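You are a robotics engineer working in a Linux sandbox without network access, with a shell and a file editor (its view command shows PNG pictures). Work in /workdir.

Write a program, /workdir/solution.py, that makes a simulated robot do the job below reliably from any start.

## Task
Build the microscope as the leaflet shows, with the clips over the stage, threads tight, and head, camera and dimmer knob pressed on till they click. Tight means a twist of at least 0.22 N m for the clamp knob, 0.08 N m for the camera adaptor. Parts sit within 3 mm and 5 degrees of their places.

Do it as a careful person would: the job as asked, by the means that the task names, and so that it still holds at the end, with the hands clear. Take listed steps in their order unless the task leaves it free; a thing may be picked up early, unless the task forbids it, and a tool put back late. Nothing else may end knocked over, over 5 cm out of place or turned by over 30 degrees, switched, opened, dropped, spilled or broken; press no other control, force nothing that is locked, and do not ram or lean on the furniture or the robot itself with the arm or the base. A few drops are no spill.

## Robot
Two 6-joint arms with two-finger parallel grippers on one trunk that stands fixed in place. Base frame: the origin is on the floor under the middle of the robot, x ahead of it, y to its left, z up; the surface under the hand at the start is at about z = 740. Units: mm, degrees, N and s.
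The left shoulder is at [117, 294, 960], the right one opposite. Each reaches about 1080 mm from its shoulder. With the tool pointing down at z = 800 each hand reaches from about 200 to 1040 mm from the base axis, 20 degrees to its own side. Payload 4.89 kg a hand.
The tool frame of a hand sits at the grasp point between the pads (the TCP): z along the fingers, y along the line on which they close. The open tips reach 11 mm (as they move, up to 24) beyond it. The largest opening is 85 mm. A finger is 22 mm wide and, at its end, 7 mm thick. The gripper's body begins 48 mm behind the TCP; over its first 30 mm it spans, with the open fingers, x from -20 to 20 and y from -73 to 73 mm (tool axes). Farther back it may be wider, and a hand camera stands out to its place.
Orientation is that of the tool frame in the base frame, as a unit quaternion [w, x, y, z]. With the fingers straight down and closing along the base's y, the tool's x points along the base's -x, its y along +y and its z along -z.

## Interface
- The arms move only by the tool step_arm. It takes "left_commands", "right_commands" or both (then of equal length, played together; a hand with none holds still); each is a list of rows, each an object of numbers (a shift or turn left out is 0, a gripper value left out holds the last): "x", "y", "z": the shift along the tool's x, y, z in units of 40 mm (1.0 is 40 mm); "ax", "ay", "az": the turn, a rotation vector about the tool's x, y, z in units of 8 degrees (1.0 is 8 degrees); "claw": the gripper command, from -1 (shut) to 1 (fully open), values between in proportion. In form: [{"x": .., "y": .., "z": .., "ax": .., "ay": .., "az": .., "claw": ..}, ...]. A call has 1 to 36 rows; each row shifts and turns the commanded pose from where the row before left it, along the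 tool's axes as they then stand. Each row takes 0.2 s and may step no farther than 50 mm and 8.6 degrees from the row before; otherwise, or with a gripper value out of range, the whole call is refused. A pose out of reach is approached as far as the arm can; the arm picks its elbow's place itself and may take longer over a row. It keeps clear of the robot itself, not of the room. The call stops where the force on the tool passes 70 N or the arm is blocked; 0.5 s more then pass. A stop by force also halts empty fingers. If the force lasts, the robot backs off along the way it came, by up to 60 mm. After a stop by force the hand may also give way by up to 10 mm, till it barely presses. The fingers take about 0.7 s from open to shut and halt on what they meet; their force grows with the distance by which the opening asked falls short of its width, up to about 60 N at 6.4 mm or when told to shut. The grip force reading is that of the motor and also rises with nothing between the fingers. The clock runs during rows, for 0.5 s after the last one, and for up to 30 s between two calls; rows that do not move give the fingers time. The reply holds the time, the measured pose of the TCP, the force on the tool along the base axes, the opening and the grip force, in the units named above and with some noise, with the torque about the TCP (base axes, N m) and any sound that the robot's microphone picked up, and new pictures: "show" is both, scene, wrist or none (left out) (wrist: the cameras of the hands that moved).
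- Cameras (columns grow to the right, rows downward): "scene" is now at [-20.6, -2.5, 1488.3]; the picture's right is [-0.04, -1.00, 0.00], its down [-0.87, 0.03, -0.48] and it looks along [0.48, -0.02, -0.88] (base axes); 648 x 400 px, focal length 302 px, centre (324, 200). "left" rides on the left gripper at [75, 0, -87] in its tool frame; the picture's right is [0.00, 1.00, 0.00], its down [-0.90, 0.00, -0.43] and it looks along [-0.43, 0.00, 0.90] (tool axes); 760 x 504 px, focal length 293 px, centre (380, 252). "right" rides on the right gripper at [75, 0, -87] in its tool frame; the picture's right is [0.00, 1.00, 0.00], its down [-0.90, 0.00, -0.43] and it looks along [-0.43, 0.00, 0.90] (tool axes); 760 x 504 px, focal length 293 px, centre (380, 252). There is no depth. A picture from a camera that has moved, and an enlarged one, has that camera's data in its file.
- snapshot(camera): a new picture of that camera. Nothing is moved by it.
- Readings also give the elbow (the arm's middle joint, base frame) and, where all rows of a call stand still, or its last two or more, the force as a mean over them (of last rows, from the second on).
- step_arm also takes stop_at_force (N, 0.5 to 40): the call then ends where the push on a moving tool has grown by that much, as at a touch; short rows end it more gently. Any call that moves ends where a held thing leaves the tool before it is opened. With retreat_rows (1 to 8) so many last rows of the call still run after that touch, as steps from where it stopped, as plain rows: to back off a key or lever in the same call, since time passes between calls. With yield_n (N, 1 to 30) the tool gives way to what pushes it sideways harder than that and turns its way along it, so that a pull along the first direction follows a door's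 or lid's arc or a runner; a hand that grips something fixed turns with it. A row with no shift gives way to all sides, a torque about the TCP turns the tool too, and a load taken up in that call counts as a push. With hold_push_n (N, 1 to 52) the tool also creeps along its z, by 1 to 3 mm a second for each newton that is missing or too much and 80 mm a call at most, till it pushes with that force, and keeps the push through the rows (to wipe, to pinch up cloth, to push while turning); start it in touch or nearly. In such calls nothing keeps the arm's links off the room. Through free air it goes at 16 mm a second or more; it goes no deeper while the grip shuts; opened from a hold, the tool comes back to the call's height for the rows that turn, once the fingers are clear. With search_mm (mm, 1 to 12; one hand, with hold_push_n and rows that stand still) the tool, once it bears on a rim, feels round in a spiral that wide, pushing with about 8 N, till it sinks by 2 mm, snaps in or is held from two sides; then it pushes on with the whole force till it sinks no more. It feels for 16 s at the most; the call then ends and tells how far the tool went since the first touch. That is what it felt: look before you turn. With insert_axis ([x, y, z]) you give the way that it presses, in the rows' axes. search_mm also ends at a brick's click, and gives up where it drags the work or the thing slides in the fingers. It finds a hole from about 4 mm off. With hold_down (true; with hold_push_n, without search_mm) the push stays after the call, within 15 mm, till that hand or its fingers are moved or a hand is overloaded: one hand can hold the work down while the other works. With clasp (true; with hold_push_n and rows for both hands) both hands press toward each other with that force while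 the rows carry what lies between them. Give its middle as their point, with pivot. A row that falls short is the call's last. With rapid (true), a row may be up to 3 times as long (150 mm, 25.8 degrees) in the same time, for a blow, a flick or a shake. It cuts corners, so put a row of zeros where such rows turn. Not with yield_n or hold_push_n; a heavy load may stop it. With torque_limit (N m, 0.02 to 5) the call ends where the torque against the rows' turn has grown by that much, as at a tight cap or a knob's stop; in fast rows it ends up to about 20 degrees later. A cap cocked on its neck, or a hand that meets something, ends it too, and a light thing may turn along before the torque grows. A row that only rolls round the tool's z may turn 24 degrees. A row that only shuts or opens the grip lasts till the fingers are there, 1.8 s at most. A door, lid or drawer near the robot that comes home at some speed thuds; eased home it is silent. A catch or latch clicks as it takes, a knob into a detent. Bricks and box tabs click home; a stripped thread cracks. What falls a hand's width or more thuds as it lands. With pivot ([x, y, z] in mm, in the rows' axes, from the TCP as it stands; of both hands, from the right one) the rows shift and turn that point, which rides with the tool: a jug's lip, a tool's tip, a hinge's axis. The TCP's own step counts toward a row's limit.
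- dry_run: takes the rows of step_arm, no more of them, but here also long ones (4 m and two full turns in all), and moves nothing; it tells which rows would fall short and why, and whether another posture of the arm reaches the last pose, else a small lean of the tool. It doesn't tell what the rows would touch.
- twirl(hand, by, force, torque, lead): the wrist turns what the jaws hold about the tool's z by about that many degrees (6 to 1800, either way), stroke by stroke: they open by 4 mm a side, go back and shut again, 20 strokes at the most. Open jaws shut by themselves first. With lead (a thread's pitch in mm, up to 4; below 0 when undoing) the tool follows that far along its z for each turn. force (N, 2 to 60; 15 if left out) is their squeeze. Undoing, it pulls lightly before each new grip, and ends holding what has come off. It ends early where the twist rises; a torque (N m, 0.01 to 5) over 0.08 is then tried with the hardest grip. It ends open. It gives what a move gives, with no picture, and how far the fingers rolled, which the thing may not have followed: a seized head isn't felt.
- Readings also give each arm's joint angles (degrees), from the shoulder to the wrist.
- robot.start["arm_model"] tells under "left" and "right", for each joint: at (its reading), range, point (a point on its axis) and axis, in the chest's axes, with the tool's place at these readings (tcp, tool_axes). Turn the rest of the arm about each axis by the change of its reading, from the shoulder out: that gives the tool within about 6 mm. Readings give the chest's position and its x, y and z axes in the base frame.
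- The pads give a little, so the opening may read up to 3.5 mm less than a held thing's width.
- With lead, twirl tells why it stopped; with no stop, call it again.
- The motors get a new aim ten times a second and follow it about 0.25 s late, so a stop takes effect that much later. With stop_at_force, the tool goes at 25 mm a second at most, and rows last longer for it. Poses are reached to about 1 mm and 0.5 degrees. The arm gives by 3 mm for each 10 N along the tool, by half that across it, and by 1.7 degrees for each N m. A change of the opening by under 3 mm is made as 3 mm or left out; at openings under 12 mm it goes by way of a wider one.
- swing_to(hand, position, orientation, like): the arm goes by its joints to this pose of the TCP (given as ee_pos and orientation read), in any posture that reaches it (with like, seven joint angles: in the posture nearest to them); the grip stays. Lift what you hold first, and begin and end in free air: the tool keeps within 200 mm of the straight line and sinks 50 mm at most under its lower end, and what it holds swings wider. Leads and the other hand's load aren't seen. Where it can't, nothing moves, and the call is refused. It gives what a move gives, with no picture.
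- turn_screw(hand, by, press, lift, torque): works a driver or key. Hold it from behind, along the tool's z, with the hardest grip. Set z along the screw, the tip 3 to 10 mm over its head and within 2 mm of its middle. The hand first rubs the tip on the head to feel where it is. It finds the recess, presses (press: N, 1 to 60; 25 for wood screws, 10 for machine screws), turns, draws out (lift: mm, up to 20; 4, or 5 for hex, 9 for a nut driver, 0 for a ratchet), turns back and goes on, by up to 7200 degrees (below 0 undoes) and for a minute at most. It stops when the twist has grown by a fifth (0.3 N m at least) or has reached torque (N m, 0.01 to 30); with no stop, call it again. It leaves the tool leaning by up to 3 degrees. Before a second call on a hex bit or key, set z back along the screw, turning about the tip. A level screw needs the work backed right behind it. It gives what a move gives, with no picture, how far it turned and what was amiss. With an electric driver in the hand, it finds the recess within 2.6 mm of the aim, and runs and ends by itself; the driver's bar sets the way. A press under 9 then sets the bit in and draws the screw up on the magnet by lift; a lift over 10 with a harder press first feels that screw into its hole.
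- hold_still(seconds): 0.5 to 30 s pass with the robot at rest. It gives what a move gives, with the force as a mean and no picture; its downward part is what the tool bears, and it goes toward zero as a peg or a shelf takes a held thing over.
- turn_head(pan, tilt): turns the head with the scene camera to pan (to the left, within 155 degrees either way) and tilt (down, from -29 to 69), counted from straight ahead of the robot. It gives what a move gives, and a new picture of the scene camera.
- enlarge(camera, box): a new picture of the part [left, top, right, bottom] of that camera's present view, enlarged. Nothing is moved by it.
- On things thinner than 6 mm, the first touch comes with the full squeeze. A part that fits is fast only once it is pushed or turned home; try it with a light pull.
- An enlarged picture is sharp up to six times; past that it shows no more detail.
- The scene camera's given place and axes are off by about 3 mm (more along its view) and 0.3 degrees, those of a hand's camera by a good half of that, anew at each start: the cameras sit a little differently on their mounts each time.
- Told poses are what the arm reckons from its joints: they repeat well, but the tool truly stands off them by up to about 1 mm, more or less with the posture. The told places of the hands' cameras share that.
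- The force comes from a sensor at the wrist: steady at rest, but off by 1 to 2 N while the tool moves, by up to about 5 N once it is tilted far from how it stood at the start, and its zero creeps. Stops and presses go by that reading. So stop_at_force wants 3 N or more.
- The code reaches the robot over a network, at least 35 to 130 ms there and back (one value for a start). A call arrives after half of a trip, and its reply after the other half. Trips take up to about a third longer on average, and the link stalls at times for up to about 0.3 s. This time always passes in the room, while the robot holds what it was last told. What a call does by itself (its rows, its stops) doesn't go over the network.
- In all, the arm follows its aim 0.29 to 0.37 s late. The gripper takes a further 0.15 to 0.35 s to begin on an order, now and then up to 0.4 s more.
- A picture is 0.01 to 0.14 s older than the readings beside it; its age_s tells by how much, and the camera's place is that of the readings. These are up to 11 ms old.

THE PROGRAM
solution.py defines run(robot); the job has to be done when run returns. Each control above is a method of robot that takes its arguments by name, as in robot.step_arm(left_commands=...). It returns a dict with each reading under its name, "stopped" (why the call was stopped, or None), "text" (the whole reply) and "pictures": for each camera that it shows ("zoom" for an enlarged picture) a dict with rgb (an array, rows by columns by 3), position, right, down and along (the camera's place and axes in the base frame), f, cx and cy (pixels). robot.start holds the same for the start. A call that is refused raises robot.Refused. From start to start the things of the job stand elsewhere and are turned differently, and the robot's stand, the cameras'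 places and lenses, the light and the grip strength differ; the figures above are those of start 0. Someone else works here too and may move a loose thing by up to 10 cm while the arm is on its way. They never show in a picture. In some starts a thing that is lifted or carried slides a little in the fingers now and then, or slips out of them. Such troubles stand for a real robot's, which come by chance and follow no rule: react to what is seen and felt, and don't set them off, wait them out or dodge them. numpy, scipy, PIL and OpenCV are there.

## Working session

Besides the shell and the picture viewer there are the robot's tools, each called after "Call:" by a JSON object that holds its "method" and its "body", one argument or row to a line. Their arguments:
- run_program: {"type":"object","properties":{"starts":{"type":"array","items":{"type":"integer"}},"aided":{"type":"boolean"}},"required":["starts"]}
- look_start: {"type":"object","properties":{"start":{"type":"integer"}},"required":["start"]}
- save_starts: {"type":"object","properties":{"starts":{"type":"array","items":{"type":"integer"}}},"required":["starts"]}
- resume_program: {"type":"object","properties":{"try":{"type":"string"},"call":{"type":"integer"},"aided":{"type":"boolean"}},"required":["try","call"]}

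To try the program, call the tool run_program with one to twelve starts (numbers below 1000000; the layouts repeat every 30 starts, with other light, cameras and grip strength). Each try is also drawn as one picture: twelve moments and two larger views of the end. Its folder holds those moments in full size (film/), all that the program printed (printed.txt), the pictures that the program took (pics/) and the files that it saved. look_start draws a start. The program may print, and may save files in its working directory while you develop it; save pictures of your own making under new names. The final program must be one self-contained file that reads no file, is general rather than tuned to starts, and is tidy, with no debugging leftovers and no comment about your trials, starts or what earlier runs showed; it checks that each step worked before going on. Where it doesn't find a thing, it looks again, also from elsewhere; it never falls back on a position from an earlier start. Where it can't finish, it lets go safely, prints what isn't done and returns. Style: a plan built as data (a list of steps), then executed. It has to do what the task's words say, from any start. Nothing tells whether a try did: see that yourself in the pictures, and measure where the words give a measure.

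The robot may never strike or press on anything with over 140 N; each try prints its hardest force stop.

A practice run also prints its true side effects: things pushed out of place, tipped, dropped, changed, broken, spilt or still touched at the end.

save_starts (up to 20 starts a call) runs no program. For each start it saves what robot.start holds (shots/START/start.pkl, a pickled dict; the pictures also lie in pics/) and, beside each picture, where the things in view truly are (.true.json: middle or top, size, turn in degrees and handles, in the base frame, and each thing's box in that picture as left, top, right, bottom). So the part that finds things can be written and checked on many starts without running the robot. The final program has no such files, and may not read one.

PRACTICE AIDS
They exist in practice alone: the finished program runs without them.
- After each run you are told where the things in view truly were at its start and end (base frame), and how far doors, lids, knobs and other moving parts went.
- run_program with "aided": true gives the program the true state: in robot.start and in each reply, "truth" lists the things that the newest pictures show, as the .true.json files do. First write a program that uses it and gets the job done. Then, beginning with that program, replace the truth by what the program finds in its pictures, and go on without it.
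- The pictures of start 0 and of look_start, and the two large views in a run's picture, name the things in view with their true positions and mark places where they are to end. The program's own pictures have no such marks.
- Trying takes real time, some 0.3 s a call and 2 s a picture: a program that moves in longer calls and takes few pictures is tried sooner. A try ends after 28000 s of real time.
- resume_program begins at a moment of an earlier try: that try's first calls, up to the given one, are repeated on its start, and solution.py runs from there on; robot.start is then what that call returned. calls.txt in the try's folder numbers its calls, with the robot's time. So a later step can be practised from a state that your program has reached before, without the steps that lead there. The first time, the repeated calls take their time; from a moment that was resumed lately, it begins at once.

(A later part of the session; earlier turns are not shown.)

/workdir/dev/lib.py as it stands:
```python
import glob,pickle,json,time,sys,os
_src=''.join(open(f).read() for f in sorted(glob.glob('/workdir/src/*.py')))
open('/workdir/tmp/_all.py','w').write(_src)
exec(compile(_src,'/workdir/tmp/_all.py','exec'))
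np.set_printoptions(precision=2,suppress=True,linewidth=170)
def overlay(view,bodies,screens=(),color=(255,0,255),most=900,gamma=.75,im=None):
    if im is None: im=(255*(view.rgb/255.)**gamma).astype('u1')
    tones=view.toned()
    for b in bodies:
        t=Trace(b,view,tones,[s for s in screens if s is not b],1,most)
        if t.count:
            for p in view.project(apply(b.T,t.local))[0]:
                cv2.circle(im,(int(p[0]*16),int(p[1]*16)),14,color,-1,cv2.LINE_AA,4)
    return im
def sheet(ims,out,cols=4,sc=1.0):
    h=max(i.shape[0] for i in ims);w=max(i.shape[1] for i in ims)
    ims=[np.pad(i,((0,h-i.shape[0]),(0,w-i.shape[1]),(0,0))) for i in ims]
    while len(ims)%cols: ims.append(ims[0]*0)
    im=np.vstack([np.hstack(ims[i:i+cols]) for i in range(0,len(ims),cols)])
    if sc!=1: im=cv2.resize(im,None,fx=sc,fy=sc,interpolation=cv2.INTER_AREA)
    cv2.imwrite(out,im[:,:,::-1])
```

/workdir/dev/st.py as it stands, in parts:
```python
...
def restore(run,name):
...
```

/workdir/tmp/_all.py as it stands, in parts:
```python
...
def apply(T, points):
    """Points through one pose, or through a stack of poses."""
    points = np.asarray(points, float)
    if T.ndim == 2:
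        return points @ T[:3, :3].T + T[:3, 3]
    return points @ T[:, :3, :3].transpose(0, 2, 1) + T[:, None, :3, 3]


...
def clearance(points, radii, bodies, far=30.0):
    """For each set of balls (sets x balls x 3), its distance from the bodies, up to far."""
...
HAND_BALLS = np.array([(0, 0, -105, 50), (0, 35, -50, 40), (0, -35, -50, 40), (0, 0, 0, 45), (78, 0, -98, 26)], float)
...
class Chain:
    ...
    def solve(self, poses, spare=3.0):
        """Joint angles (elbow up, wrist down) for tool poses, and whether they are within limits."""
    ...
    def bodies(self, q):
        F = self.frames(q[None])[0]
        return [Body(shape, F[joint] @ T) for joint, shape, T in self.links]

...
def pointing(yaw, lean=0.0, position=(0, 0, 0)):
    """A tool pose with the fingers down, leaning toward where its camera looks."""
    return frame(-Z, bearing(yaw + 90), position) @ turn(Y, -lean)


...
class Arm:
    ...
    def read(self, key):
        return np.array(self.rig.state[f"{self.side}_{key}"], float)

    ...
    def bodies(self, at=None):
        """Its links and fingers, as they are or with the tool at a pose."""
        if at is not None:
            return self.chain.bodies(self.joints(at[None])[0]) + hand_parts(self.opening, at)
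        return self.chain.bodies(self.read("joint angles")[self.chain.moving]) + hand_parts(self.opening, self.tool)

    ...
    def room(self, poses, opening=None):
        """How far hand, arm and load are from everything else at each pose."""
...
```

View /workdir/tmp/a.png

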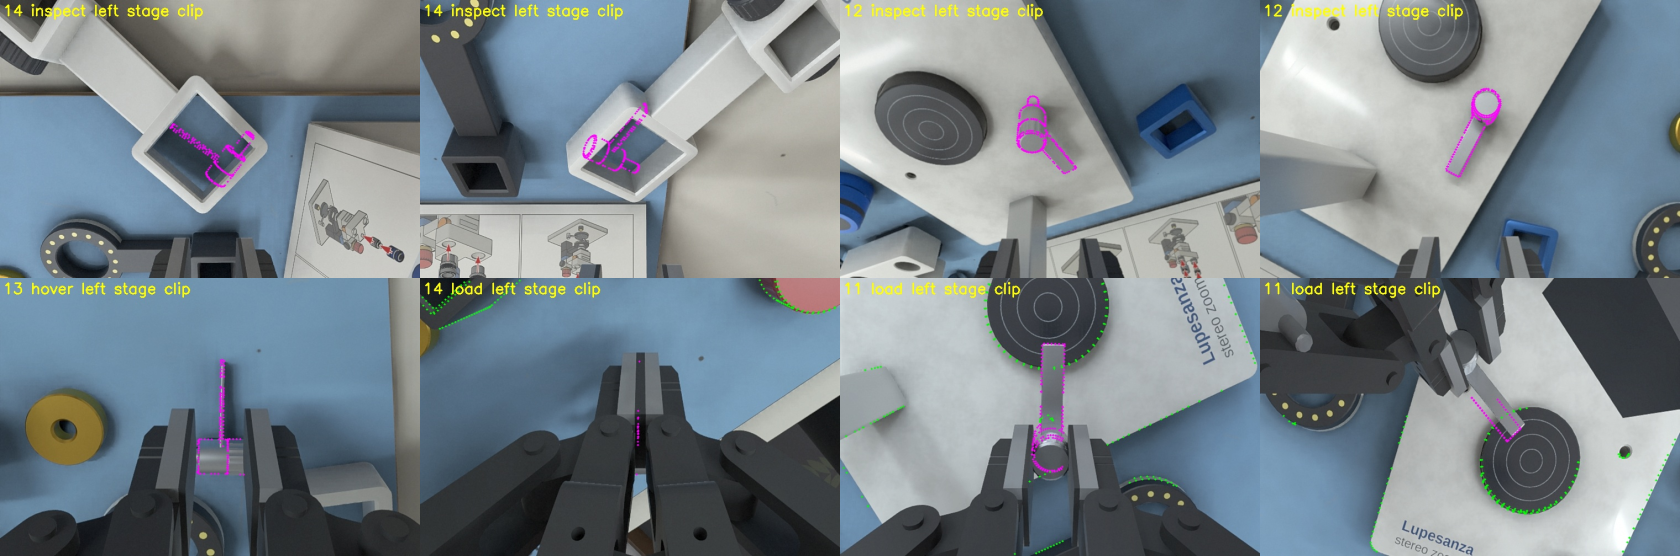

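```bash
cd /workdir && cat src/f_find.py
```

```text
# ---------------------------------------------------------------------------
# Finding things: guessed poses are scored against colours and edges in many pictures
# ---------------------------------------------------------------------------

# The looks of the materials beside the mat's: material, share, then the mean and the spread of
# log brightness, log red / green, log blue / green and log roughness.
LOOKS = np.array([
    (BLACK, 0.19, -1.16, 0.13, -0.07, 1.31, 0.29, 0.05, 0.04, 0.55),
    (BLACK, 0.12, -0.79, 0.08, -0.03, 2.42, 0.32, 0.06, 0.05, 0.38),
    (BLACK, 0.64, -0.75, 0.24, -0.16, 1.35, 0.29, 0.03, 0.03, 0.72),
    (BLACK, 0.05, -0.49, 0.30, -0.46, 2.81, 0.39, 0.04, 0.14, 0.29),
    (GREY, 0.13, -0.89, 0.13, -0.07, 1.90, 0.40, 0.05, 0.04, 0.58),
    (GREY, 0.50, -0.47, 0.23, -0.15, 0.49, 0.15, 0.02, 0.02, 0.26),
    (GREY, 0.37, -0.55, 0.22, -0.14, 1.79, 0.30, 0.03, 0.03, 0.60),
    (GLASS, 0.33, -1.11, 0.21, -0.11, 1.77, 0.50, 0.05, 0.07, 0.70),
    (GLASS, 0.67, -0.83, 0.14, -0.00, 0.74, 0.13, 0.06, 0.05, 0.39),
    (WHITE, 0.41, 0.16, 0.25, -0.22, 1.53, 0.33, 0.03, 0.03, 0.70),
    (WHITE, 0.07, -0.19, 0.19, -0.14, 1.77, 0.28, 0.04, 0.04, 0.77),
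    (WHITE, 0.52, 0.44, 0.26, -0.22, 0.30, 0.11, 0.02, 0.02, 0.22),
    (STEEL, 0.11, -0.41, 0.01, -0.00, 1.33, 0.18, 0.03, 0.03, 0.47),
    (STEEL, 0.27, -0.05, 0.26, -0.20, 1.17, 0.14, 0.03, 0.03, 0.56),
    (STEEL, 0.07, -0.47, 0.06, -0.03, 2.20, 0.23, 0.04, 0.03, 0.45),
    (STEEL, 0.10, -0.20, 0.14, -0.09, 1.92, 0.16, 0.04, 0.03, 0.52),
    (STEEL, 0.10, -0.35, 0.20, -0.13, 2.05, 0.45, 0.03, 0.03, 0.61),
    (STEEL, 0.34, 0.18, 0.25, -0.18, 2.12, 0.35, 0.03, 0.03, 0.54),
    (RED, 0.58, -0.34, 1.19, -0.22, 0.42, 0.16, 0.14, 0.03, 0.22),
    (RED, 0.42, -0.60, 1.08, -0.19, 1.67, 0.32, 0.24, 0.08, 0.51),
    (BLUE, 0.16, -0.57, -0.12, 0.23, 2.01, 0.27, 0.08, 0.08, 0.41),
    (BLUE, 0.58, -0.53, -0.30, 0.34, 1.68, 0.29, 0.06, 0.06, 0.57),
    (BLUE, 0.27, -0.97, -0.48, 0.49, 1.47, 0.18, 0.09, 0.06, 0.59),
    (BRASS, 0.56, -0.44, 0.51, -1.13, 0.80, 0.26, 0.03, 0.05, 0.54),
    (BRASS, 0.44, -0.50, 0.39, -0.79, 2.37, 0.40, 0.11, 0.25, 0.37),
    (YELLOW, 1.00, -0.02, 0.44, -1.14, 1.28, 0.14, 0.03, 0.19, 0.95),
    (ORANGE, 1.00, -0.22, 0.80, -0.82, 1.63, 0.17, 0.06, 0.17, 0.57),
    (MAT, 0.19, -0.17, 0.01, -0.01, 0.71, 0.15, 0.02, 0.02, 0.30),
    (MAT, 0.73, 0.04, -0.01, -0.00, 0.30, 0.11, 0.02, 0.02, 0.17),
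    (MAT, 0.02, -0.48, 0.06, -0.04, 1.95, 0.45, 0.04, 0.03, 0.41),
    (MAT, 0.05, -0.42, 0.03, -0.02, 1.37, 0.27, 0.03, 0.03, 0.50),
    (MAT, 0.01, -0.04, 0.24, -0.21, 1.80, 0.27, 0.06, 0.07, 0.46),
    (TABLE, 0.83, 0.39, 0.28, -0.27, 0.20, 0.14, 0.02, 0.02, 0.15),
    (TABLE, 0.09, 0.12, 0.29, -0.27, 0.84, 0.20, 0.02, 0.02, 0.42),
    (TABLE, 0.04, -0.86, 0.27, -0.18, 0.57, 0.28, 0.03, 0.03, 0.29),
    (TABLE, 0.04, -0.37, 0.28, -0.25, 2.15, 0.48, 0.04, 0.04, 0.71),
])

FAR = 1 << 24
EDGE_BINS = 8


def edge_bins(right, down):
    return np.round(np.arctan2(down, right) * (EDGE_BINS / math.pi)).astype(np.int32) % EDGE_BINS


def mat_coloured(tones):
    r, g, b = np.moveaxis(tones, -1, 0)
    return (b - r > 0.25) & (b - r < 0.9) & (g - r > 0.1) & (b - g < 0.4) & (b > 4)


class Evidence:
    """One view, at about a pixel a millimetre: what each pixel may be, and what is known to be there."""

    def __init__(self, view, level):
        self.view = view
        ray = view.T[:3, :3] @ unit([*(view.size / 2 - view.centre), view.f])
        depth = (view.eye[2] - level) / max(-ray[2], 0.3)
        self.zoom = float(np.clip(1.2 * depth / view.f, 0.2, 1.0))
        rgb = cv2.resize(view.rgb, None, fx=self.zoom, fy=self.zoom, interpolation=cv2.INTER_AREA)
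        self.height, self.width = rgb.shape[:2]
        self.covers = {}
        self.assume([])
        self.screened = self.known < FAR
        self.tones = cv2.GaussianBlur(np.log(rgb.astype(np.float32) + 12), (0, 0), 0.6)
        self._read_edges()
        self._read_colours()

    def _read_edges(self):
        dx, dy = (cv2.Sobel(self.tones, cv2.CV_32F, *order, scale=1 / 8) for order in ((1, 0), (0, 1)))
        xx, xy, yy = (cv2.GaussianBlur((a * b).mean(2), (0, 0), 0.6) for a, b in ((dx, dx), (dx, dy), (dy, dy)))
        self.slope = np.sqrt(xx + yy)
        self.grain = 0.012 + 1.5 * float(np.percentile(self.slope, 30))
        ridge = np.clip(5 * self.slope / (cv2.dilate(self.slope, np.ones((3, 3))) + 1e-6) - 3.2, 0, 1)
        self.edges = np.zeros((self.height, self.width, EDGE_BINS), np.int8)
        for k in range(EDGE_BINS):
            twice = 2 * math.pi * k / EDGE_BINS
            across = np.maximum((yy - xx) * math.cos(twice) - 2 * xy * math.sin(twice) - 0.65 * (xx + yy), 0)
            strength = cv2.GaussianBlur(ridge * across / (across + 0.5 * self.grain ** 2), (0, 0), 1.1)
            self.edges[..., k] = 20 * (np.minimum(2.2 * strength, 1.3) - 0.35 - cv2.blur(strength, (15, 15)))

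    def features(self):
        mat = mat_coloured(self.tones) & ~self.screened
        camera = self.view.camera
        if mat.mean() > 0.1 or camera.tint is None:
            camera.tint = np.median(self.tones[mat if mat.any() else ~mat], axis=0)
        r, g, b = np.moveaxis(self.tones - camera.tint, -1, 0)
        return np.stack([(r + g + b) / 3, r - g, b - g, np.log(1 + self.slope / self.grain)], -1)

    def _read_colours(self):
        features = np.ascontiguousarray(np.moveaxis(self.features(), -1, 0))
        likelihood = np.full((OTHER + 1, self.height, self.width), 0.004, np.float32)
        for material, share, *look in LOOKS:
            mean, width = np.array(look, np.float32).reshape(2, 4)
            near = 1 / (1 + sum(((f - m) / w) ** 2 for f, m, w in zip(features, mean, width)) / 8)
            likelihood[int(material)] += float(share / (30 * width.prod())) * (near * near * near) ** 2
        likelihood[STEEL] += 0.02 + 0.1 * likelihood[[BLACK, GREY]].sum(0)      # it mirrors what is round it
        self.colours = (10 * np.log(likelihood)).astype(np.int8).reshape(OTHER + 1, -1)
        self.clutter = self.colours.max(0) - 30

    def pixels(self, points):
        pixels, depth = self.view.project(points)
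        return (pixels + 0.5) * self.zoom, depth

    def cells(self, pixels):
        """Flat indices of pixels, and which lie in the picture."""
        u, v = pixels[..., 0], pixels[..., 1]
        inside = (u >= 0) & (u < self.width) & (v >= 0) & (v < self.height)
        return np.where(inside, v.astype(np.int32) * self.width + u.astype(np.int32), 0), inside

    def _silhouette(self, body):
        covered = np.zeros((self.height, self.width), np.uint8)
        for _, hull in body.shape.hulls:
            corners = apply(inverse(self.view.T) @ body.T, hull)
            ahead, behind = corners[corners[:, 2] >= 5], corners[corners[:, 2] < 5]
            if len(ahead):
                cuts = ahead[:, None] + (behind - ahead[:, None]) * (
                    (5 - ahead[:, None, 2:]) / (behind[:, 2:] - ahead[:, None, 2:]))
                pixels = self.pixels(apply(self.view.T, np.concatenate([ahead, cuts.reshape(-1, 3)])))[0]
                cv2.fillConvexPoly(covered, cv2.convexHull(pixels.clip(-3e4, 3e4).astype(np.int32)), 1)
        return covered

    def _cover(self, body):
        """The cells that a thing covers, its depth and material there, and the cells on its edges."""
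        shape, material = body.shape, int(body.shape.materials[0])
        none = np.zeros(0, np.int32)
        if material == OTHER:
            return np.flatnonzero(cv2.dilate(self._silhouette(body), np.ones((7, 7)))).astype(np.int32), OTHER, none, 0
        if shape.spacing > 3:
            cells, values = np.flatnonzero(self._silhouette(body)), FAR + material
        else:
            pixels, depth = self.pixels(apply(body.T, shape.points))
            cells, inside = self.cells(pixels)
            if not inside.any():
                return none, 0, none, 0
            layer = np.full(self.height * self.width, FAR, np.float32)
            np.minimum.at(layer, cells[inside], (16 * depth.round() + shape.materials)[inside])
            width = int(1.2 * shape.spacing * self.zoom * self.view.f / depth.mean()) // 2 * 2 + 3
            layer = cv2.erode(layer.reshape(self.height, -1), np.ones((width, width))).ravel()
            cells = np.flatnonzero(layer < FAR)
            values = layer[cells].astype(np.int32)
        chosen = shape.outline(apply(inverse(body.T), self.view.eye), int(10 * shape.radius), RNG)
        ends = [self.pixels(apply(body.T, shape.edges[chosen] + side * shape.ways[chosen]))[0] for side in (-0.7, 0.7)]
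        lines, bins = np.stack(ends, 1).clip(-3e4, 3e4).astype(np.int32), edge_bins(*(ends[1] - ends[0]).T)
        used = np.zeros(self.height * self.width, np.uint8)
        for k in set(bins):
            alike = sum(1 << (int(k) + more) % EDGE_BINS for more in (-1, 0, 1))
            used |= cv2.polylines(np.zeros((self.height, self.width), np.uint8), lines[bins == k], False, alike,
                                  4 if shape.spacing < 3 else 6).ravel()
        return cells.astype(np.int32), values, np.flatnonzero(used).astype(np.int32), used[used > 0]

    def assume(self, bodies):
        """Take these things as known: they account for the colours and edges where they are."""
        self.known = np.full(self.height * self.width, FAR + OTHER, np.int32).reshape(self.height, -1)
        self.used = np.zeros(self.known.size, np.uint8)
        known = self.known.ravel()
        for body in [*self.view.screens, *bodies]:
            key = (body.shape, body.T.tobytes())
            if key not in self.covers:
                self.covers[key] = self._cover(body)
            cells, values, edges, directions = self.covers[key]
            known[cells] = np.minimum(known[cells], values)
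            self.used[edges] |= directions

    def odds(self, cells, materials):
        """How much better the materials suit these pixels than what is known to be there."""
        behind = self.known.ravel()[cells] & 15
        rival = np.maximum(self.colours[behind, cells], self.clutter[cells]).astype(np.int16)
        odds = self.colours[materials, cells] - rival
        return np.maximum(odds, -30) * np.where(behind == OTHER, np.float32(0), np.float32(0.1))

    def rays(self, cells):
        pixels = np.column_stack([cells % self.width, cells // self.width]) / self.zoom
        return np.column_stack([(pixels - self.view.centre) / self.view.f, np.ones(len(cells))]) @ self.view.T[:3, :3].T

    def oddness(self, points):
        """How little the pixels at these points look like what is known there, and which are in sight."""
        pixels, depth = self.pixels(points)
        cells, shown = self.cells(pixels)
        shown &= (self.known.ravel()[cells] >> 4) > depth - 6
        odds = np.max([self.odds(cells, material) for material in range(MAT)], 0)
        return np.maximum(odds, 0) * shown, shown

    def judge(self, aspects, poses, samples):
        """For each pose: how much of the shape shows, and how well its colours and its edges agree."""
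        view, marks = self.view, np.zeros((len(poses), 3), np.float32)
        middles = poses[:, :3, :3] @ aspects.shape.middle + poses[:, :3, 3]
        pixels, depth = view.project(middles)
        near = np.flatnonzero(view.inside(pixels, -0.5 * aspects.shape.radius * view.f / depth[:, None]) & (depth > 20))
        if not len(near):
            return marks
        toward = unit(view.eye - middles[near])
        index = aspects.nearest((toward[:, None] @ poses[near, :3, :3])[:, 0])
        lens = np.array([[view.f, 0, view.centre[0] + 0.5], [0, view.f, view.centre[1] + 0.5], [0, 0, 1 / self.zoom]])
        P = (self.zoom * lens @ inverse(view.T)[:3] @ poses[near]).astype(np.float32)
        seen = P[:, :, :3] @ aspects.points[index, :, :, :samples].reshape(len(near), 3, -1) + P[:, :, 3:]
        u, v, depth = seen.reshape(len(near), 3, 3, samples).transpose(1, 2, 0, 3)
        depth = np.maximum(depth, 1)
        u, v = u / depth, v / depth
        cells, shown = self.cells(np.stack([u[:2], v[:2]], -1))
        shown &= (self.known.ravel()[cells] >> 4) > depth[:2] - 6
        bins = edge_bins(u[2] - u[1], v[2] - v[1])
        edges = self.edges.reshape(-1, EDGE_BINS)[cells[1], bins]
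        edges = np.where((self.used[cells[1]] >> bins) & 1, np.minimum(edges, 0), edges)
        marks[near, 0] = shown[0].mean(1)
        marks[near, 1] = (self.odds(cells[0], aspects.materials[index, :samples]) * shown[0]).mean(1) * aspects.area[index]
        marks[near, 2] = (edges * shown[1]).mean(1) / 20 * aspects.length[index]
        return marks


class Aspects:
    """Samples of the surface and the edges of a shape that show from each of many directions."""
    COUNT, SAMPLES = 160, 80
    _heights = np.linspace(-1, 1, COUNT)
    DIRECTIONS = np.column_stack([np.sqrt(1 - _heights ** 2) * np.cos(2.39996 * np.arange(COUNT)),
                                  np.sqrt(1 - _heights ** 2) * np.sin(2.39996 * np.arange(COUNT)), _heights])

    def __init__(self, shape):
        self.shape = shape
        self.points = np.zeros((self.COUNT, 3, 3, self.SAMPLES), np.float32)    # xyz of surface, edge, a step along it
        self.materials = np.zeros((self.COUNT, self.SAMPLES), np.int8)
        self.area, self.length = np.zeros((2, self.COUNT))

    def nearest(self, directions):
        index = np.argmax(directions @ self.DIRECTIONS.T, axis=1)
        for k in np.unique(index[self.area[index] == 0]):
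            self._sample(k)
        return index

    def _sample(self, k):
        shape, toward = self.shape, self.DIRECTIONS[k]
        eye = shape.middle + (300 + 2 * shape.radius) * toward
        areas = shape.areas * np.maximum(shape.normals @ toward, 0)
        chosen = spread(areas, 2 * self.SAMPLES, RNG)
        seen = ~shape.hides(shape.points[chosen] + 0.3 * shape.normals[chosen], eye)
        faces = RNG.permutation(chosen[seen][spread(np.ones(seen.sum()), self.SAMPLES, RNG)])
        edges = RNG.permutation(np.resize(shape.outline(eye, self.SAMPLES, RNG), self.SAMPLES))
        self.points[k] = np.stack([shape.points[faces], shape.edges[edges],
                                   shape.edges[edges] + unit(shape.ways[edges])]).transpose(2, 0, 1)
        self.materials[k] = shape.materials[faces]
        self.area[k] = areas.sum() * seen.mean()
        self.length[k] = 2 * shape.radius + 4 * math.sqrt(self.area[k])


aspects_of = cache(Aspects)


def without(items, others):
    items = list(items)
    for other in others:
        items.remove(other)
    return items


class Ground:
    """The heights of the tops that things can lie on."""
    CELLS, CELL = 900, 2.0

    def __init__(self, bodies):
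        tops = [body for body in bodies if body.shape.materials[0] != OTHER]
        self.level = min(body.bounds[1][2] for body in tops)
        self.heights = np.full((self.CELLS, self.CELLS), self.level, np.float32)
        for body in tops:
            for _, hull in body.shape.hulls:
                corners = apply(body.T, hull)
                if corners[:, 2].max() < self.level + 40:
                    covered = cv2.fillConvexPoly(np.zeros(self.heights.shape, np.uint8),
                                                 cv2.convexHull(np.stack(self._cells(corners)[::-1], 1)), 1)
                    covered = cv2.erode(covered, np.ones((3, 3))) > 0
                    self.heights[covered] = np.maximum(self.heights[covered], corners[:, 2].max())

    def _cells(self, points):
        return tuple((points[..., k] / self.CELL + self.CELLS / 2).astype(np.int32).clip(0, self.CELLS - 1)
                     for k in (0, 1))

    def under(self, points):
        return self.heights[self._cells(points)]

    def float_of(self, shape, poses):
        """How high above the ground the shape is at each pose."""
        points = apply(poses.astype(np.float32), shape.feet)
        return (points[..., 2] - self.under(points)).min(1)


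@dataclass(eq=False)
class Guess:
    body: Body
    score: float
    merit: float        # the score for each view that shows it, against what a clear one gives
    views: float


class Search:
    """Looks for shapes in a set of views."""
    EDGE_WORTH = 22.0       # square millimetres of colour that a millimetre of edge is worth
    POOR, FAIR, SURE = 0.05, 0.2, 0.5      # merits

    def __init__(self, views, furniture):
        self.ground = Ground(furniture)
        self.evidence = [Evidence(view, self.ground.level) for view in views]
        self.assume(furniture)

    def assume(self, bodies):
        for evidence in self.evidence:
            evidence.assume(bodies)

    def marks(self, shape, poses, samples=Aspects.SAMPLES):
        shown, colour, edges = sum(evidence.judge(aspects_of(shape), poses, samples) for evidence in self.evidence).T
        return colour + self.EDGE_WORTH * edges, shown

    def rate(self, body, ceiling=math.inf):
        score, shown = (float(v[0]) for v in self.marks(body.shape, body.T[None]))
        score = min(score, ceiling)
        aspects = aspects_of(body.shape)
        index = aspects.nearest(body.T[2:3, :3])[0]
        clear = 3 * aspects.area[index] + 0.8 * self.EDGE_WORTH * aspects.length[index]
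        return Guess(body, score, float(score / (clear * max(shown, 0.5))), shown)

    def spots(self, middle, within, count):
        """Places near the ground where something lies that isn't accounted for, the plainest first."""
        steps = np.arange(-within, within, 3.0)
        points = np.stack([*np.meshgrid(middle[0] + steps, middle[1] + steps), np.zeros((len(steps),) * 2)], -1)
        points[..., 2] = self.ground.under(points) + 6
        odd, shown = sum(np.array(evidence.oddness(points), np.float32) for evidence in self.evidence)
        odd = ndimage.gaussian_filter(np.maximum(odd / (shown + 0.7) - 0.6, 0), 2.5)
        peaks = (odd == ndimage.maximum_filter(odd, 9)) & (odd > 0.05)
        return points[peaks][np.argsort(-odd[peaks])[:count]]

    def _seeds(self, materials, near, within):
        """For each material, an eye and a ray through a pixel that has its looks and isn't accounted for."""
        points = near + RNG.uniform(-within, within, (int(np.clip(10 * within ** 2, 0, 30000)), 3)) * (1, 1, 0)
        points[:, 2] = self.ground.under(points) + RNG.uniform(0, 30, len(points))
        sights = [evidence.cells(evidence.pixels(points)[0]) for evidence in self.evidence]
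        eyes, rays = np.zeros((2, len(materials), 3))
        for material in set(materials):
            weights = [np.maximum(evidence.odds(cells, material) - 0.5, 0) ** 2 * inside + 1e-6 * inside + 1e-12
                       for evidence, (cells, inside) in zip(self.evidence, sights)]
            these = RNG.permutation(np.flatnonzero(materials == material))
            views, picks = np.divmod(spread(np.concatenate(weights), len(these), RNG), len(points))
            for k in set(views):
                eyes[these[views == k]] = self.evidence[k].view.eye
                rays[these[views == k]] = self.evidence[k].rays(sights[k][0][picks[views == k]])
        return eyes, rays

    def _proposals(self, shape, count, near, within):
        """Poses at rest that put a piece of the shape on a pixel of that piece's colour."""
        poses = RNG.choice(shape.rests, count)
        poses[RNG.random(count) < (0.4 if shape.tips else 1)] = np.eye(4)
        spins = Rotation.from_rotvec(RNG.uniform(0, 2 * math.pi, (count, 1)) * Z)
        tilts = Rotation.from_rotvec(RNG.normal(0, 0.4, (count, 3)) * (RNG.random((count, 1)) < 0.4 * shape.tips))
        poses[:, :3, :3] = (tilts * spins).as_matrix() @ poses[:, :3, :3]
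        aspects = aspects_of(shape)
        index, sample = aspects.nearest(poses[:, 2, :3]), RNG.integers(aspects.SAMPLES, size=count)
        offsets = (poses[:, :3, :3] @ aspects.points[index, :, 0, sample, None])[..., 0]
        eyes, rays = self._seeds(aspects.materials[index, sample], near, within)
        poses[:, 2, 3] = self.ground.level + 8 - (poses[:, 2, :3] @ shape.feet.T).min(1)
        for _ in range(2):
            along = (poses[:, 2, 3] + offsets[:, 2] - eyes[:, 2]) / np.minimum(rays[:, 2], -0.05)
            poses[:, :3, 3] = eyes + rays * along[:, None] - offsets
            poses[:, 2, 3] -= self.ground.float_of(shape, poses)
        return poses

    def _vary(self, shape, poses, reach):
        """Poses near these: shifted, spun, rolled or tipped, and again about on the ground."""
        count = len(poses)
        size = reach * RNG.choice([0.3, 0.6, 1.2], (count, 1))
        tip, spin, roll, settle = (RNG.random((count, 4)) < (0.3 * shape.tips, 0.6, 0.2, 0.6)).T
        turns = RNG.normal(size=(count, 3)) * np.column_stack([tip, tip, spin])
        turns += RNG.normal(size=(count, 1)) * poses[:, :3, 2] * roll[:, None]
        R = Rotation.from_rotvec(1.5 * turns * size / shape.radius).as_matrix()
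        middles = poses[:, :3, :3] @ shape.middle + poses[:, :3, 3]
        varied = poses.copy()
        varied[:, :3, :3] = R @ poses[:, :3, :3]
        varied[:, :3, 3] = middles + 0.7 * size * RNG.normal(size=(count, 3)) - varied[:, :3, :3] @ shape.middle
        afloat = self.ground.float_of(shape, varied)
        varied[:, 2, 3] -= np.where(settle, afloat, np.minimum(afloat + 6, 0))
        return varied

    def _distinct(self, shape, poses, scores, count):
        """The best poses, few at any one place."""
        middles = poses[:, :3, :3] @ shape.middle + poses[:, :3, 3]
        scores, chosen = scores.astype(float), []
        for _ in range(count):
            best = int(np.argmax(scores))
            chosen.append(best)
            near = np.linalg.norm(middles - middles[best], axis=1) < 0.6 * shape.radius
            alike = near & (poses[:, :3, 2] @ poses[best, :3, 2] > 0.8) & (
                (shape.symmetry != 360) | (poses[:, :3, 0] @ poses[best, :3, 0] > 0.7))
            scores[near] -= 0.12 * np.abs(scores[near])
            scores[alike] = -1e12
        return poses[chosen]

    def climb(self, shape, poses, reaches, brood, samples=Aspects.SAMPLES):
        """Improve each pose by small chance steps; poses that float or stand on their heads count less."""
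        for reach in reaches:
            broods = self._vary(shape, np.repeat(poses, brood, 0), reach).reshape(len(poses), brood, 4, 4)
            broods[:, 0] = poses
            flat = broods.reshape(-1, 4, 4)
            scores = self.marks(shape, flat, samples)[0]
            doubt = 0.015 * np.maximum(self.ground.float_of(shape, flat) - 1, 0) + 0.04 * (1 - flat[:, 2, 2]) ** 2
            scores = (scores - doubt * np.abs(scores)).reshape(len(poses), brood)
            poses = broods[np.arange(len(poses)), scores.argmax(1)]
        return poses, scores.max(1)

    def guesses(self, shape, near, within):
        """Where the shape may be, the likeliest first."""
        wide = within > 60
        poses = self._proposals(shape, 3000 if wide else 2000, near, within)
        scores = self.marks(shape, poses, 16)[0]
        stride = 0.2 * shape.radius + 2
        for count, reaches, brood, samples in ((48 if wide else 30, np.geomspace(stride, 0.5 * stride, 4), 12, 24),
                                               (14 if wide else 10, np.geomspace(0.7 * stride, 2, 6), 16, 48),
                                               (5 if wide else 4, np.geomspace(3, 0.8, 8), 20, 80)):
            poses, scores = self.climb(shape, self._distinct(shape, poses, scores, count), reaches, brood, samples)
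        return [self.rate(Body(shape, poses[k]), scores[k]) for k in np.argsort(-scores)]

    def polish(self, body):
        """The best pose near the body's own, its quarter turns and its nearest level rest."""
        shape = body.shape
        rests = np.concatenate([np.eye(4)[None], shape.rests])
        rest = rests[np.argmax(rests[:, 2, :3] @ body.T[2, :3])]
        starts = [body.T, turned(body.T, align(body.T[:3, :3] @ rest[2, :3], Z), body.middle)]
        if shape.symmetry == 360:
            starts += [body.T @ turn(Z, spin) for spin in (90, 180, 270)]
        poses, scores = self.climb(shape, np.array(starts * 2), np.geomspace(5, 2, 5), 16, 48)
        poses, scores = self.climb(shape, poses[np.argsort(-scores)[:3]], np.geomspace(3, 0.7, 9), 24)
        guess = self.rate(Body(shape, poses[scores.argmax()]), scores.max())
        if guess.merit < self.SURE:
            fit = fit_edges(shape, guess.body.T, [evidence.view for evidence in self.evidence], reach=3.5, most=80)
            guess = max(guess, self.rate(Body(shape, fit.T)), key=lambda guess: guess.score)
        return guess

    def _settle(self, pool, wanted, known):
        """Take guesses from the pool, best first, each against what the earlier ones leave."""
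        taken, wanted = [], list(wanted)
        while True:
            pool = [guess for guess in pool if guess.body.shape in wanted and guess.merit > self.POOR
                    and guess.views > 0.25 * min(len(self.evidence), 5)]
            if not pool:
                return taken
            best = max(pool, key=lambda guess: guess.score * min(guess.merit, 0.9))
            taken.append(self.polish(best.body))
            wanted.remove(best.body.shape)
            self.assume(known + [guess.body for guess in taken])
            pool = [guess if not guess.body.near(best.body, 30) else self.rate(guess.body, guess.score)
                    for guess in pool if guess is not best and not guess.body.overlaps(best.body)]

    def find(self, shapes, known, middle, within):
        """Guesses for as many of the shapes as show among the known things."""
        sure, doubtful = [], []
        for attempt in range(6):
            wanted = without(shapes, [guess.body.shape for guess in sure])
            bodies = known + [guess.body for guess in sure]
            self.assume(bodies)
            places = [(middle, within)] if attempt in (0, 3) or len(wanted) > 6 and attempt < 3 else [
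                (spot, 25) for spot in self.spots(middle, within, len(wanted) + attempt)]
            pool = [self.rate(guess.body, guess.score) for guess in doubtful] + [
                guess for shape in dict.fromkeys(wanted) for place in places for guess in self.guesses(shape, *place)]
            taken = self._settle([guess for guess in pool if not any(map(guess.body.overlaps, bodies))], wanted, bodies)
            missing = without(wanted, [guess.body.shape for guess in taken if guess.merit > self.SURE])
            largest = max([shape.areas.sum() for shape in missing], default=0)
            firm = [guess for guess in taken if guess.merit > self.SURE and 2.2 * guess.body.shape.areas.sum() > largest]
            sure, doubtful = sure + firm, without(taken, firm)
            if len(taken) == len(wanted) and (not doubtful or attempt >= 1 and len(wanted) <= 6 and min(g.merit for g in taken) > self.FAIR):
                break
        return sure + doubtful
```

```bash
cd /workdir && cat > dev/t.py <<'E'
exec(open('/workdir/dev/st.py').read())
j=restore('011_start19','n013')
L,R=j.arms
print([ (b.shape.name,b.bounds) for b in j.furniture[:4]])
pts=[(x,y) for x in (230,280,330,400) for y in (150,250,330,400,450)]
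P=np.array([pointing(yaw,0,(x,y,z)) for x,y in pts for z in (760,860,960) for yaw in (0,90,180,270)])
q,ok=R.chain.solve(P);P=P[ok];q=q[ok];print(ok.mean())
balls=R.chain.balls(q);mv=R.chain.ball_joints>0
for park in [(340,400,1150),(340,400,1300),(400,500,1250),(450,540,1200),(450,540,1300),(380,560,1300),(550,520,1250),(330,540,1400),(600,480,1250)]:
  for yaw in (0,):
    T=pointing(yaw,0,park);qq,o=L.chain.solve(T[None]);other=L.bodies(T)
    r=np.minimum(clearance(balls[:,mv],R.chain.ball_radii[mv]+10,other,60),clearance(apply(P,HAND_BALLS[:,:3]),HAND_BALLS[:,3]+10,other,60))
    print(park,qq[0].round(),o,'room',L.room(T[None]),'blocked',(r<18).mean().round(2))
E
OMP_NUM_THREADS=1 python dev/t.py
```

```text
[('mat', (array([ 269.34, -287.56,  738.42]), array([819.36, 342.45, 749.66]))), ('table', (array([ 244.29, -652.56,  707.81]), array([1074.35,  707.46,  739.89]))), ('leaflet', (array([621.36, -98.57, 746.72]), array([ 881.37,  333.44, 1007.47]))), ('wall', (array([-556.78,  697.05,   38.01]), array([1445.49,  897.84, 1441.25])))]
0.9166666666666666
(340, 400, 1150) [-24. -34. 112.  78.  90. -24.] [ True] room [35.] blocked 0.55
(340, 400, 1300) [-24. -26.  86.  59.  90. -24.] [ True] room [35.] blocked 0.35
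(400, 500, 1250) [-36. -20.  90.  70.  90. -36.] [ True] room [35.] blocked 0.45
(450, 540, 1200) [-36. -14.  94.  80.  90. -36.] [ True] room [26.22] blocked 0.47
(450, 540, 1300) [-36. -10.  75.  65.  90. -36.] [ True] room [35.] blocked 0.47
(380, 560, 1300) [-46. -17.  81.  63.  90. -46.] [ True] room [35.] blocked 0.5
(550, 520, 1250) [-27.   1.  74.  74.  90. -27.] [ True] room [34.75] blocked 0.4
(330, 540, 1400) [-51. -16.  62.  46.  90. -51.] [ True] room [35.] blocked 0.53
(600, 480, 1250) [-21.   7.  67.  74.  90. -21.] [ True] room [35.] blocked 0.38
```

```bash
cd /workdir && cat > dev/t.py <<'E'
exec(open('/workdir/dev/st.py').read())
j=restore('011_start19','n013')
L,R=j.arms
print(L.chain.limits)
pts=[(x,y) for x in (250,280,330,380) for y in (150,200,250,300,350,400,450)]
P=np.array([pointing(yaw,0,(x,y,z)) for x,y in pts for z in (775,825,875) for yaw in (0,90,180,270)])
q,ok=R.chain.solve(P);ok&=~L.chain.solve(P)[1];P=P[ok];q=q[ok];print(ok.mean())
balls=R.chain.balls(q);mv=R.chain.ball_joints>0
out=[]
for park in itertools.product((-200,-100,0,100,200,340,450,600,750),(300,400,500,560),(1150,1250,1350,1450)):
    T=pointing(0,0,park);qq,o=L.chain.solve(T[None])
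    if not o[0] or L.room(T[None])[0]<25: continue
    other=L.bodies(T)
    r=np.minimum(clearance(balls[:,mv],R.chain.ball_radii[mv]+10,other,60),clearance(apply(P,HAND_BALLS[:,:3]),HAND_BALLS[:,3]+10,other,60))
    out.append(((r<18).mean().round(2),park,qq[0].round()))
for o in sorted(out,key=lambda o:o[0])[:22]: print(*o)
print([o for o in out if o[1]==(340,400,1150)])
print(sorted({(int(T[0,3]),int(T[1,3])) for T in P}))
E
OMP_NUM_THREADS=1 python dev/t.py
```

```text
[[-170.  170.]
 [ -95.  112.]
 [   2.  146.]
 [ -66.  273.]
 [  20.  160.]
 [-175.  175.]]
0.8035714285714286
0.02 (-200, 300, 1450) [127. -11.  48.  37.  90. 127.]
0.02 (0, 300, 1350) [ 28. -45.  77.  32.  90.  28.]
0.02 (0, 300, 1450) [ 28. -32.  51.  19.  90.  28.]
0.05 (340, 300, 1250) [ -3. -26.  94.  67.  90.  -3.]
0.05 (340, 300, 1350) [ -3. -20.  73.  54.  90.  -3.]
0.05 (340, 300, 1450) [-3. -9. 46. 37. 90. -3.]
0.05 (450, 300, 1250) [ -2. -12.  85.  73.  90.  -2.]
0.05 (450, 300, 1350) [-2. -6. 64. 58. 90. -2.]
0.07 (200, 300, 1250) [ -6. -44.  99.  55.  90.  -6.]
0.07 (200, 300, 1350) [ -6. -35.  79.  44.  90.  -6.]
0.07 (200, 300, 1450) [ -6. -23.  53.  30.  90.  -6.]
0.1 (450, 300, 1450) [-2.  6. 32. 38. 90. -2.]
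0.1 (600, 300, 1150) [-2.  6. 83. 89. 90. -2.]
0.13 (600, 300, 1250) [-2.  8. 65. 74. 90. -2.]
0.19 (450, 300, 1150) [ -2. -14. 101.  87.  90.  -2.]
0.2 (450, 400, 1250) [-17. -14.  87.  72.  90. -17.]
0.22 (600, 300, 1350) [-2. 16. 40. 55. 90. -2.]
0.23 (600, 400, 1150) [-12.   4.  85.  89.  90. -12.]
0.24 (450, 400, 1150) [-17. -17. 103.  86.  90. -17.]
0.24 (450, 400, 1350) [-17.  -9.  66.  57.  90. -17.]
0.25 (100, 560, 1450) [-141.  -28.   52.   24.   90. -141.]
0.26 (600, 400, 1250) [-12.   6.  67.  74.  90. -12.]
[(np.float64(0.56), (340, 400, 1150), array([-24., -34., 112.,  78.,  90., -24.]))]
[(250, 150), (250, 200), (250, 250), (250, 300), (250, 350), (250, 400), (250, 450), (280, 150), (280, 200), (280, 250), (280, 300), (280, 350), (280, 400), (280, 450), (330, 200), (330, 250), (330, 300), (330, 350), (330, 400), (330, 450), (380, 250), (380, 300), (380, 350), (380, 400)]
```

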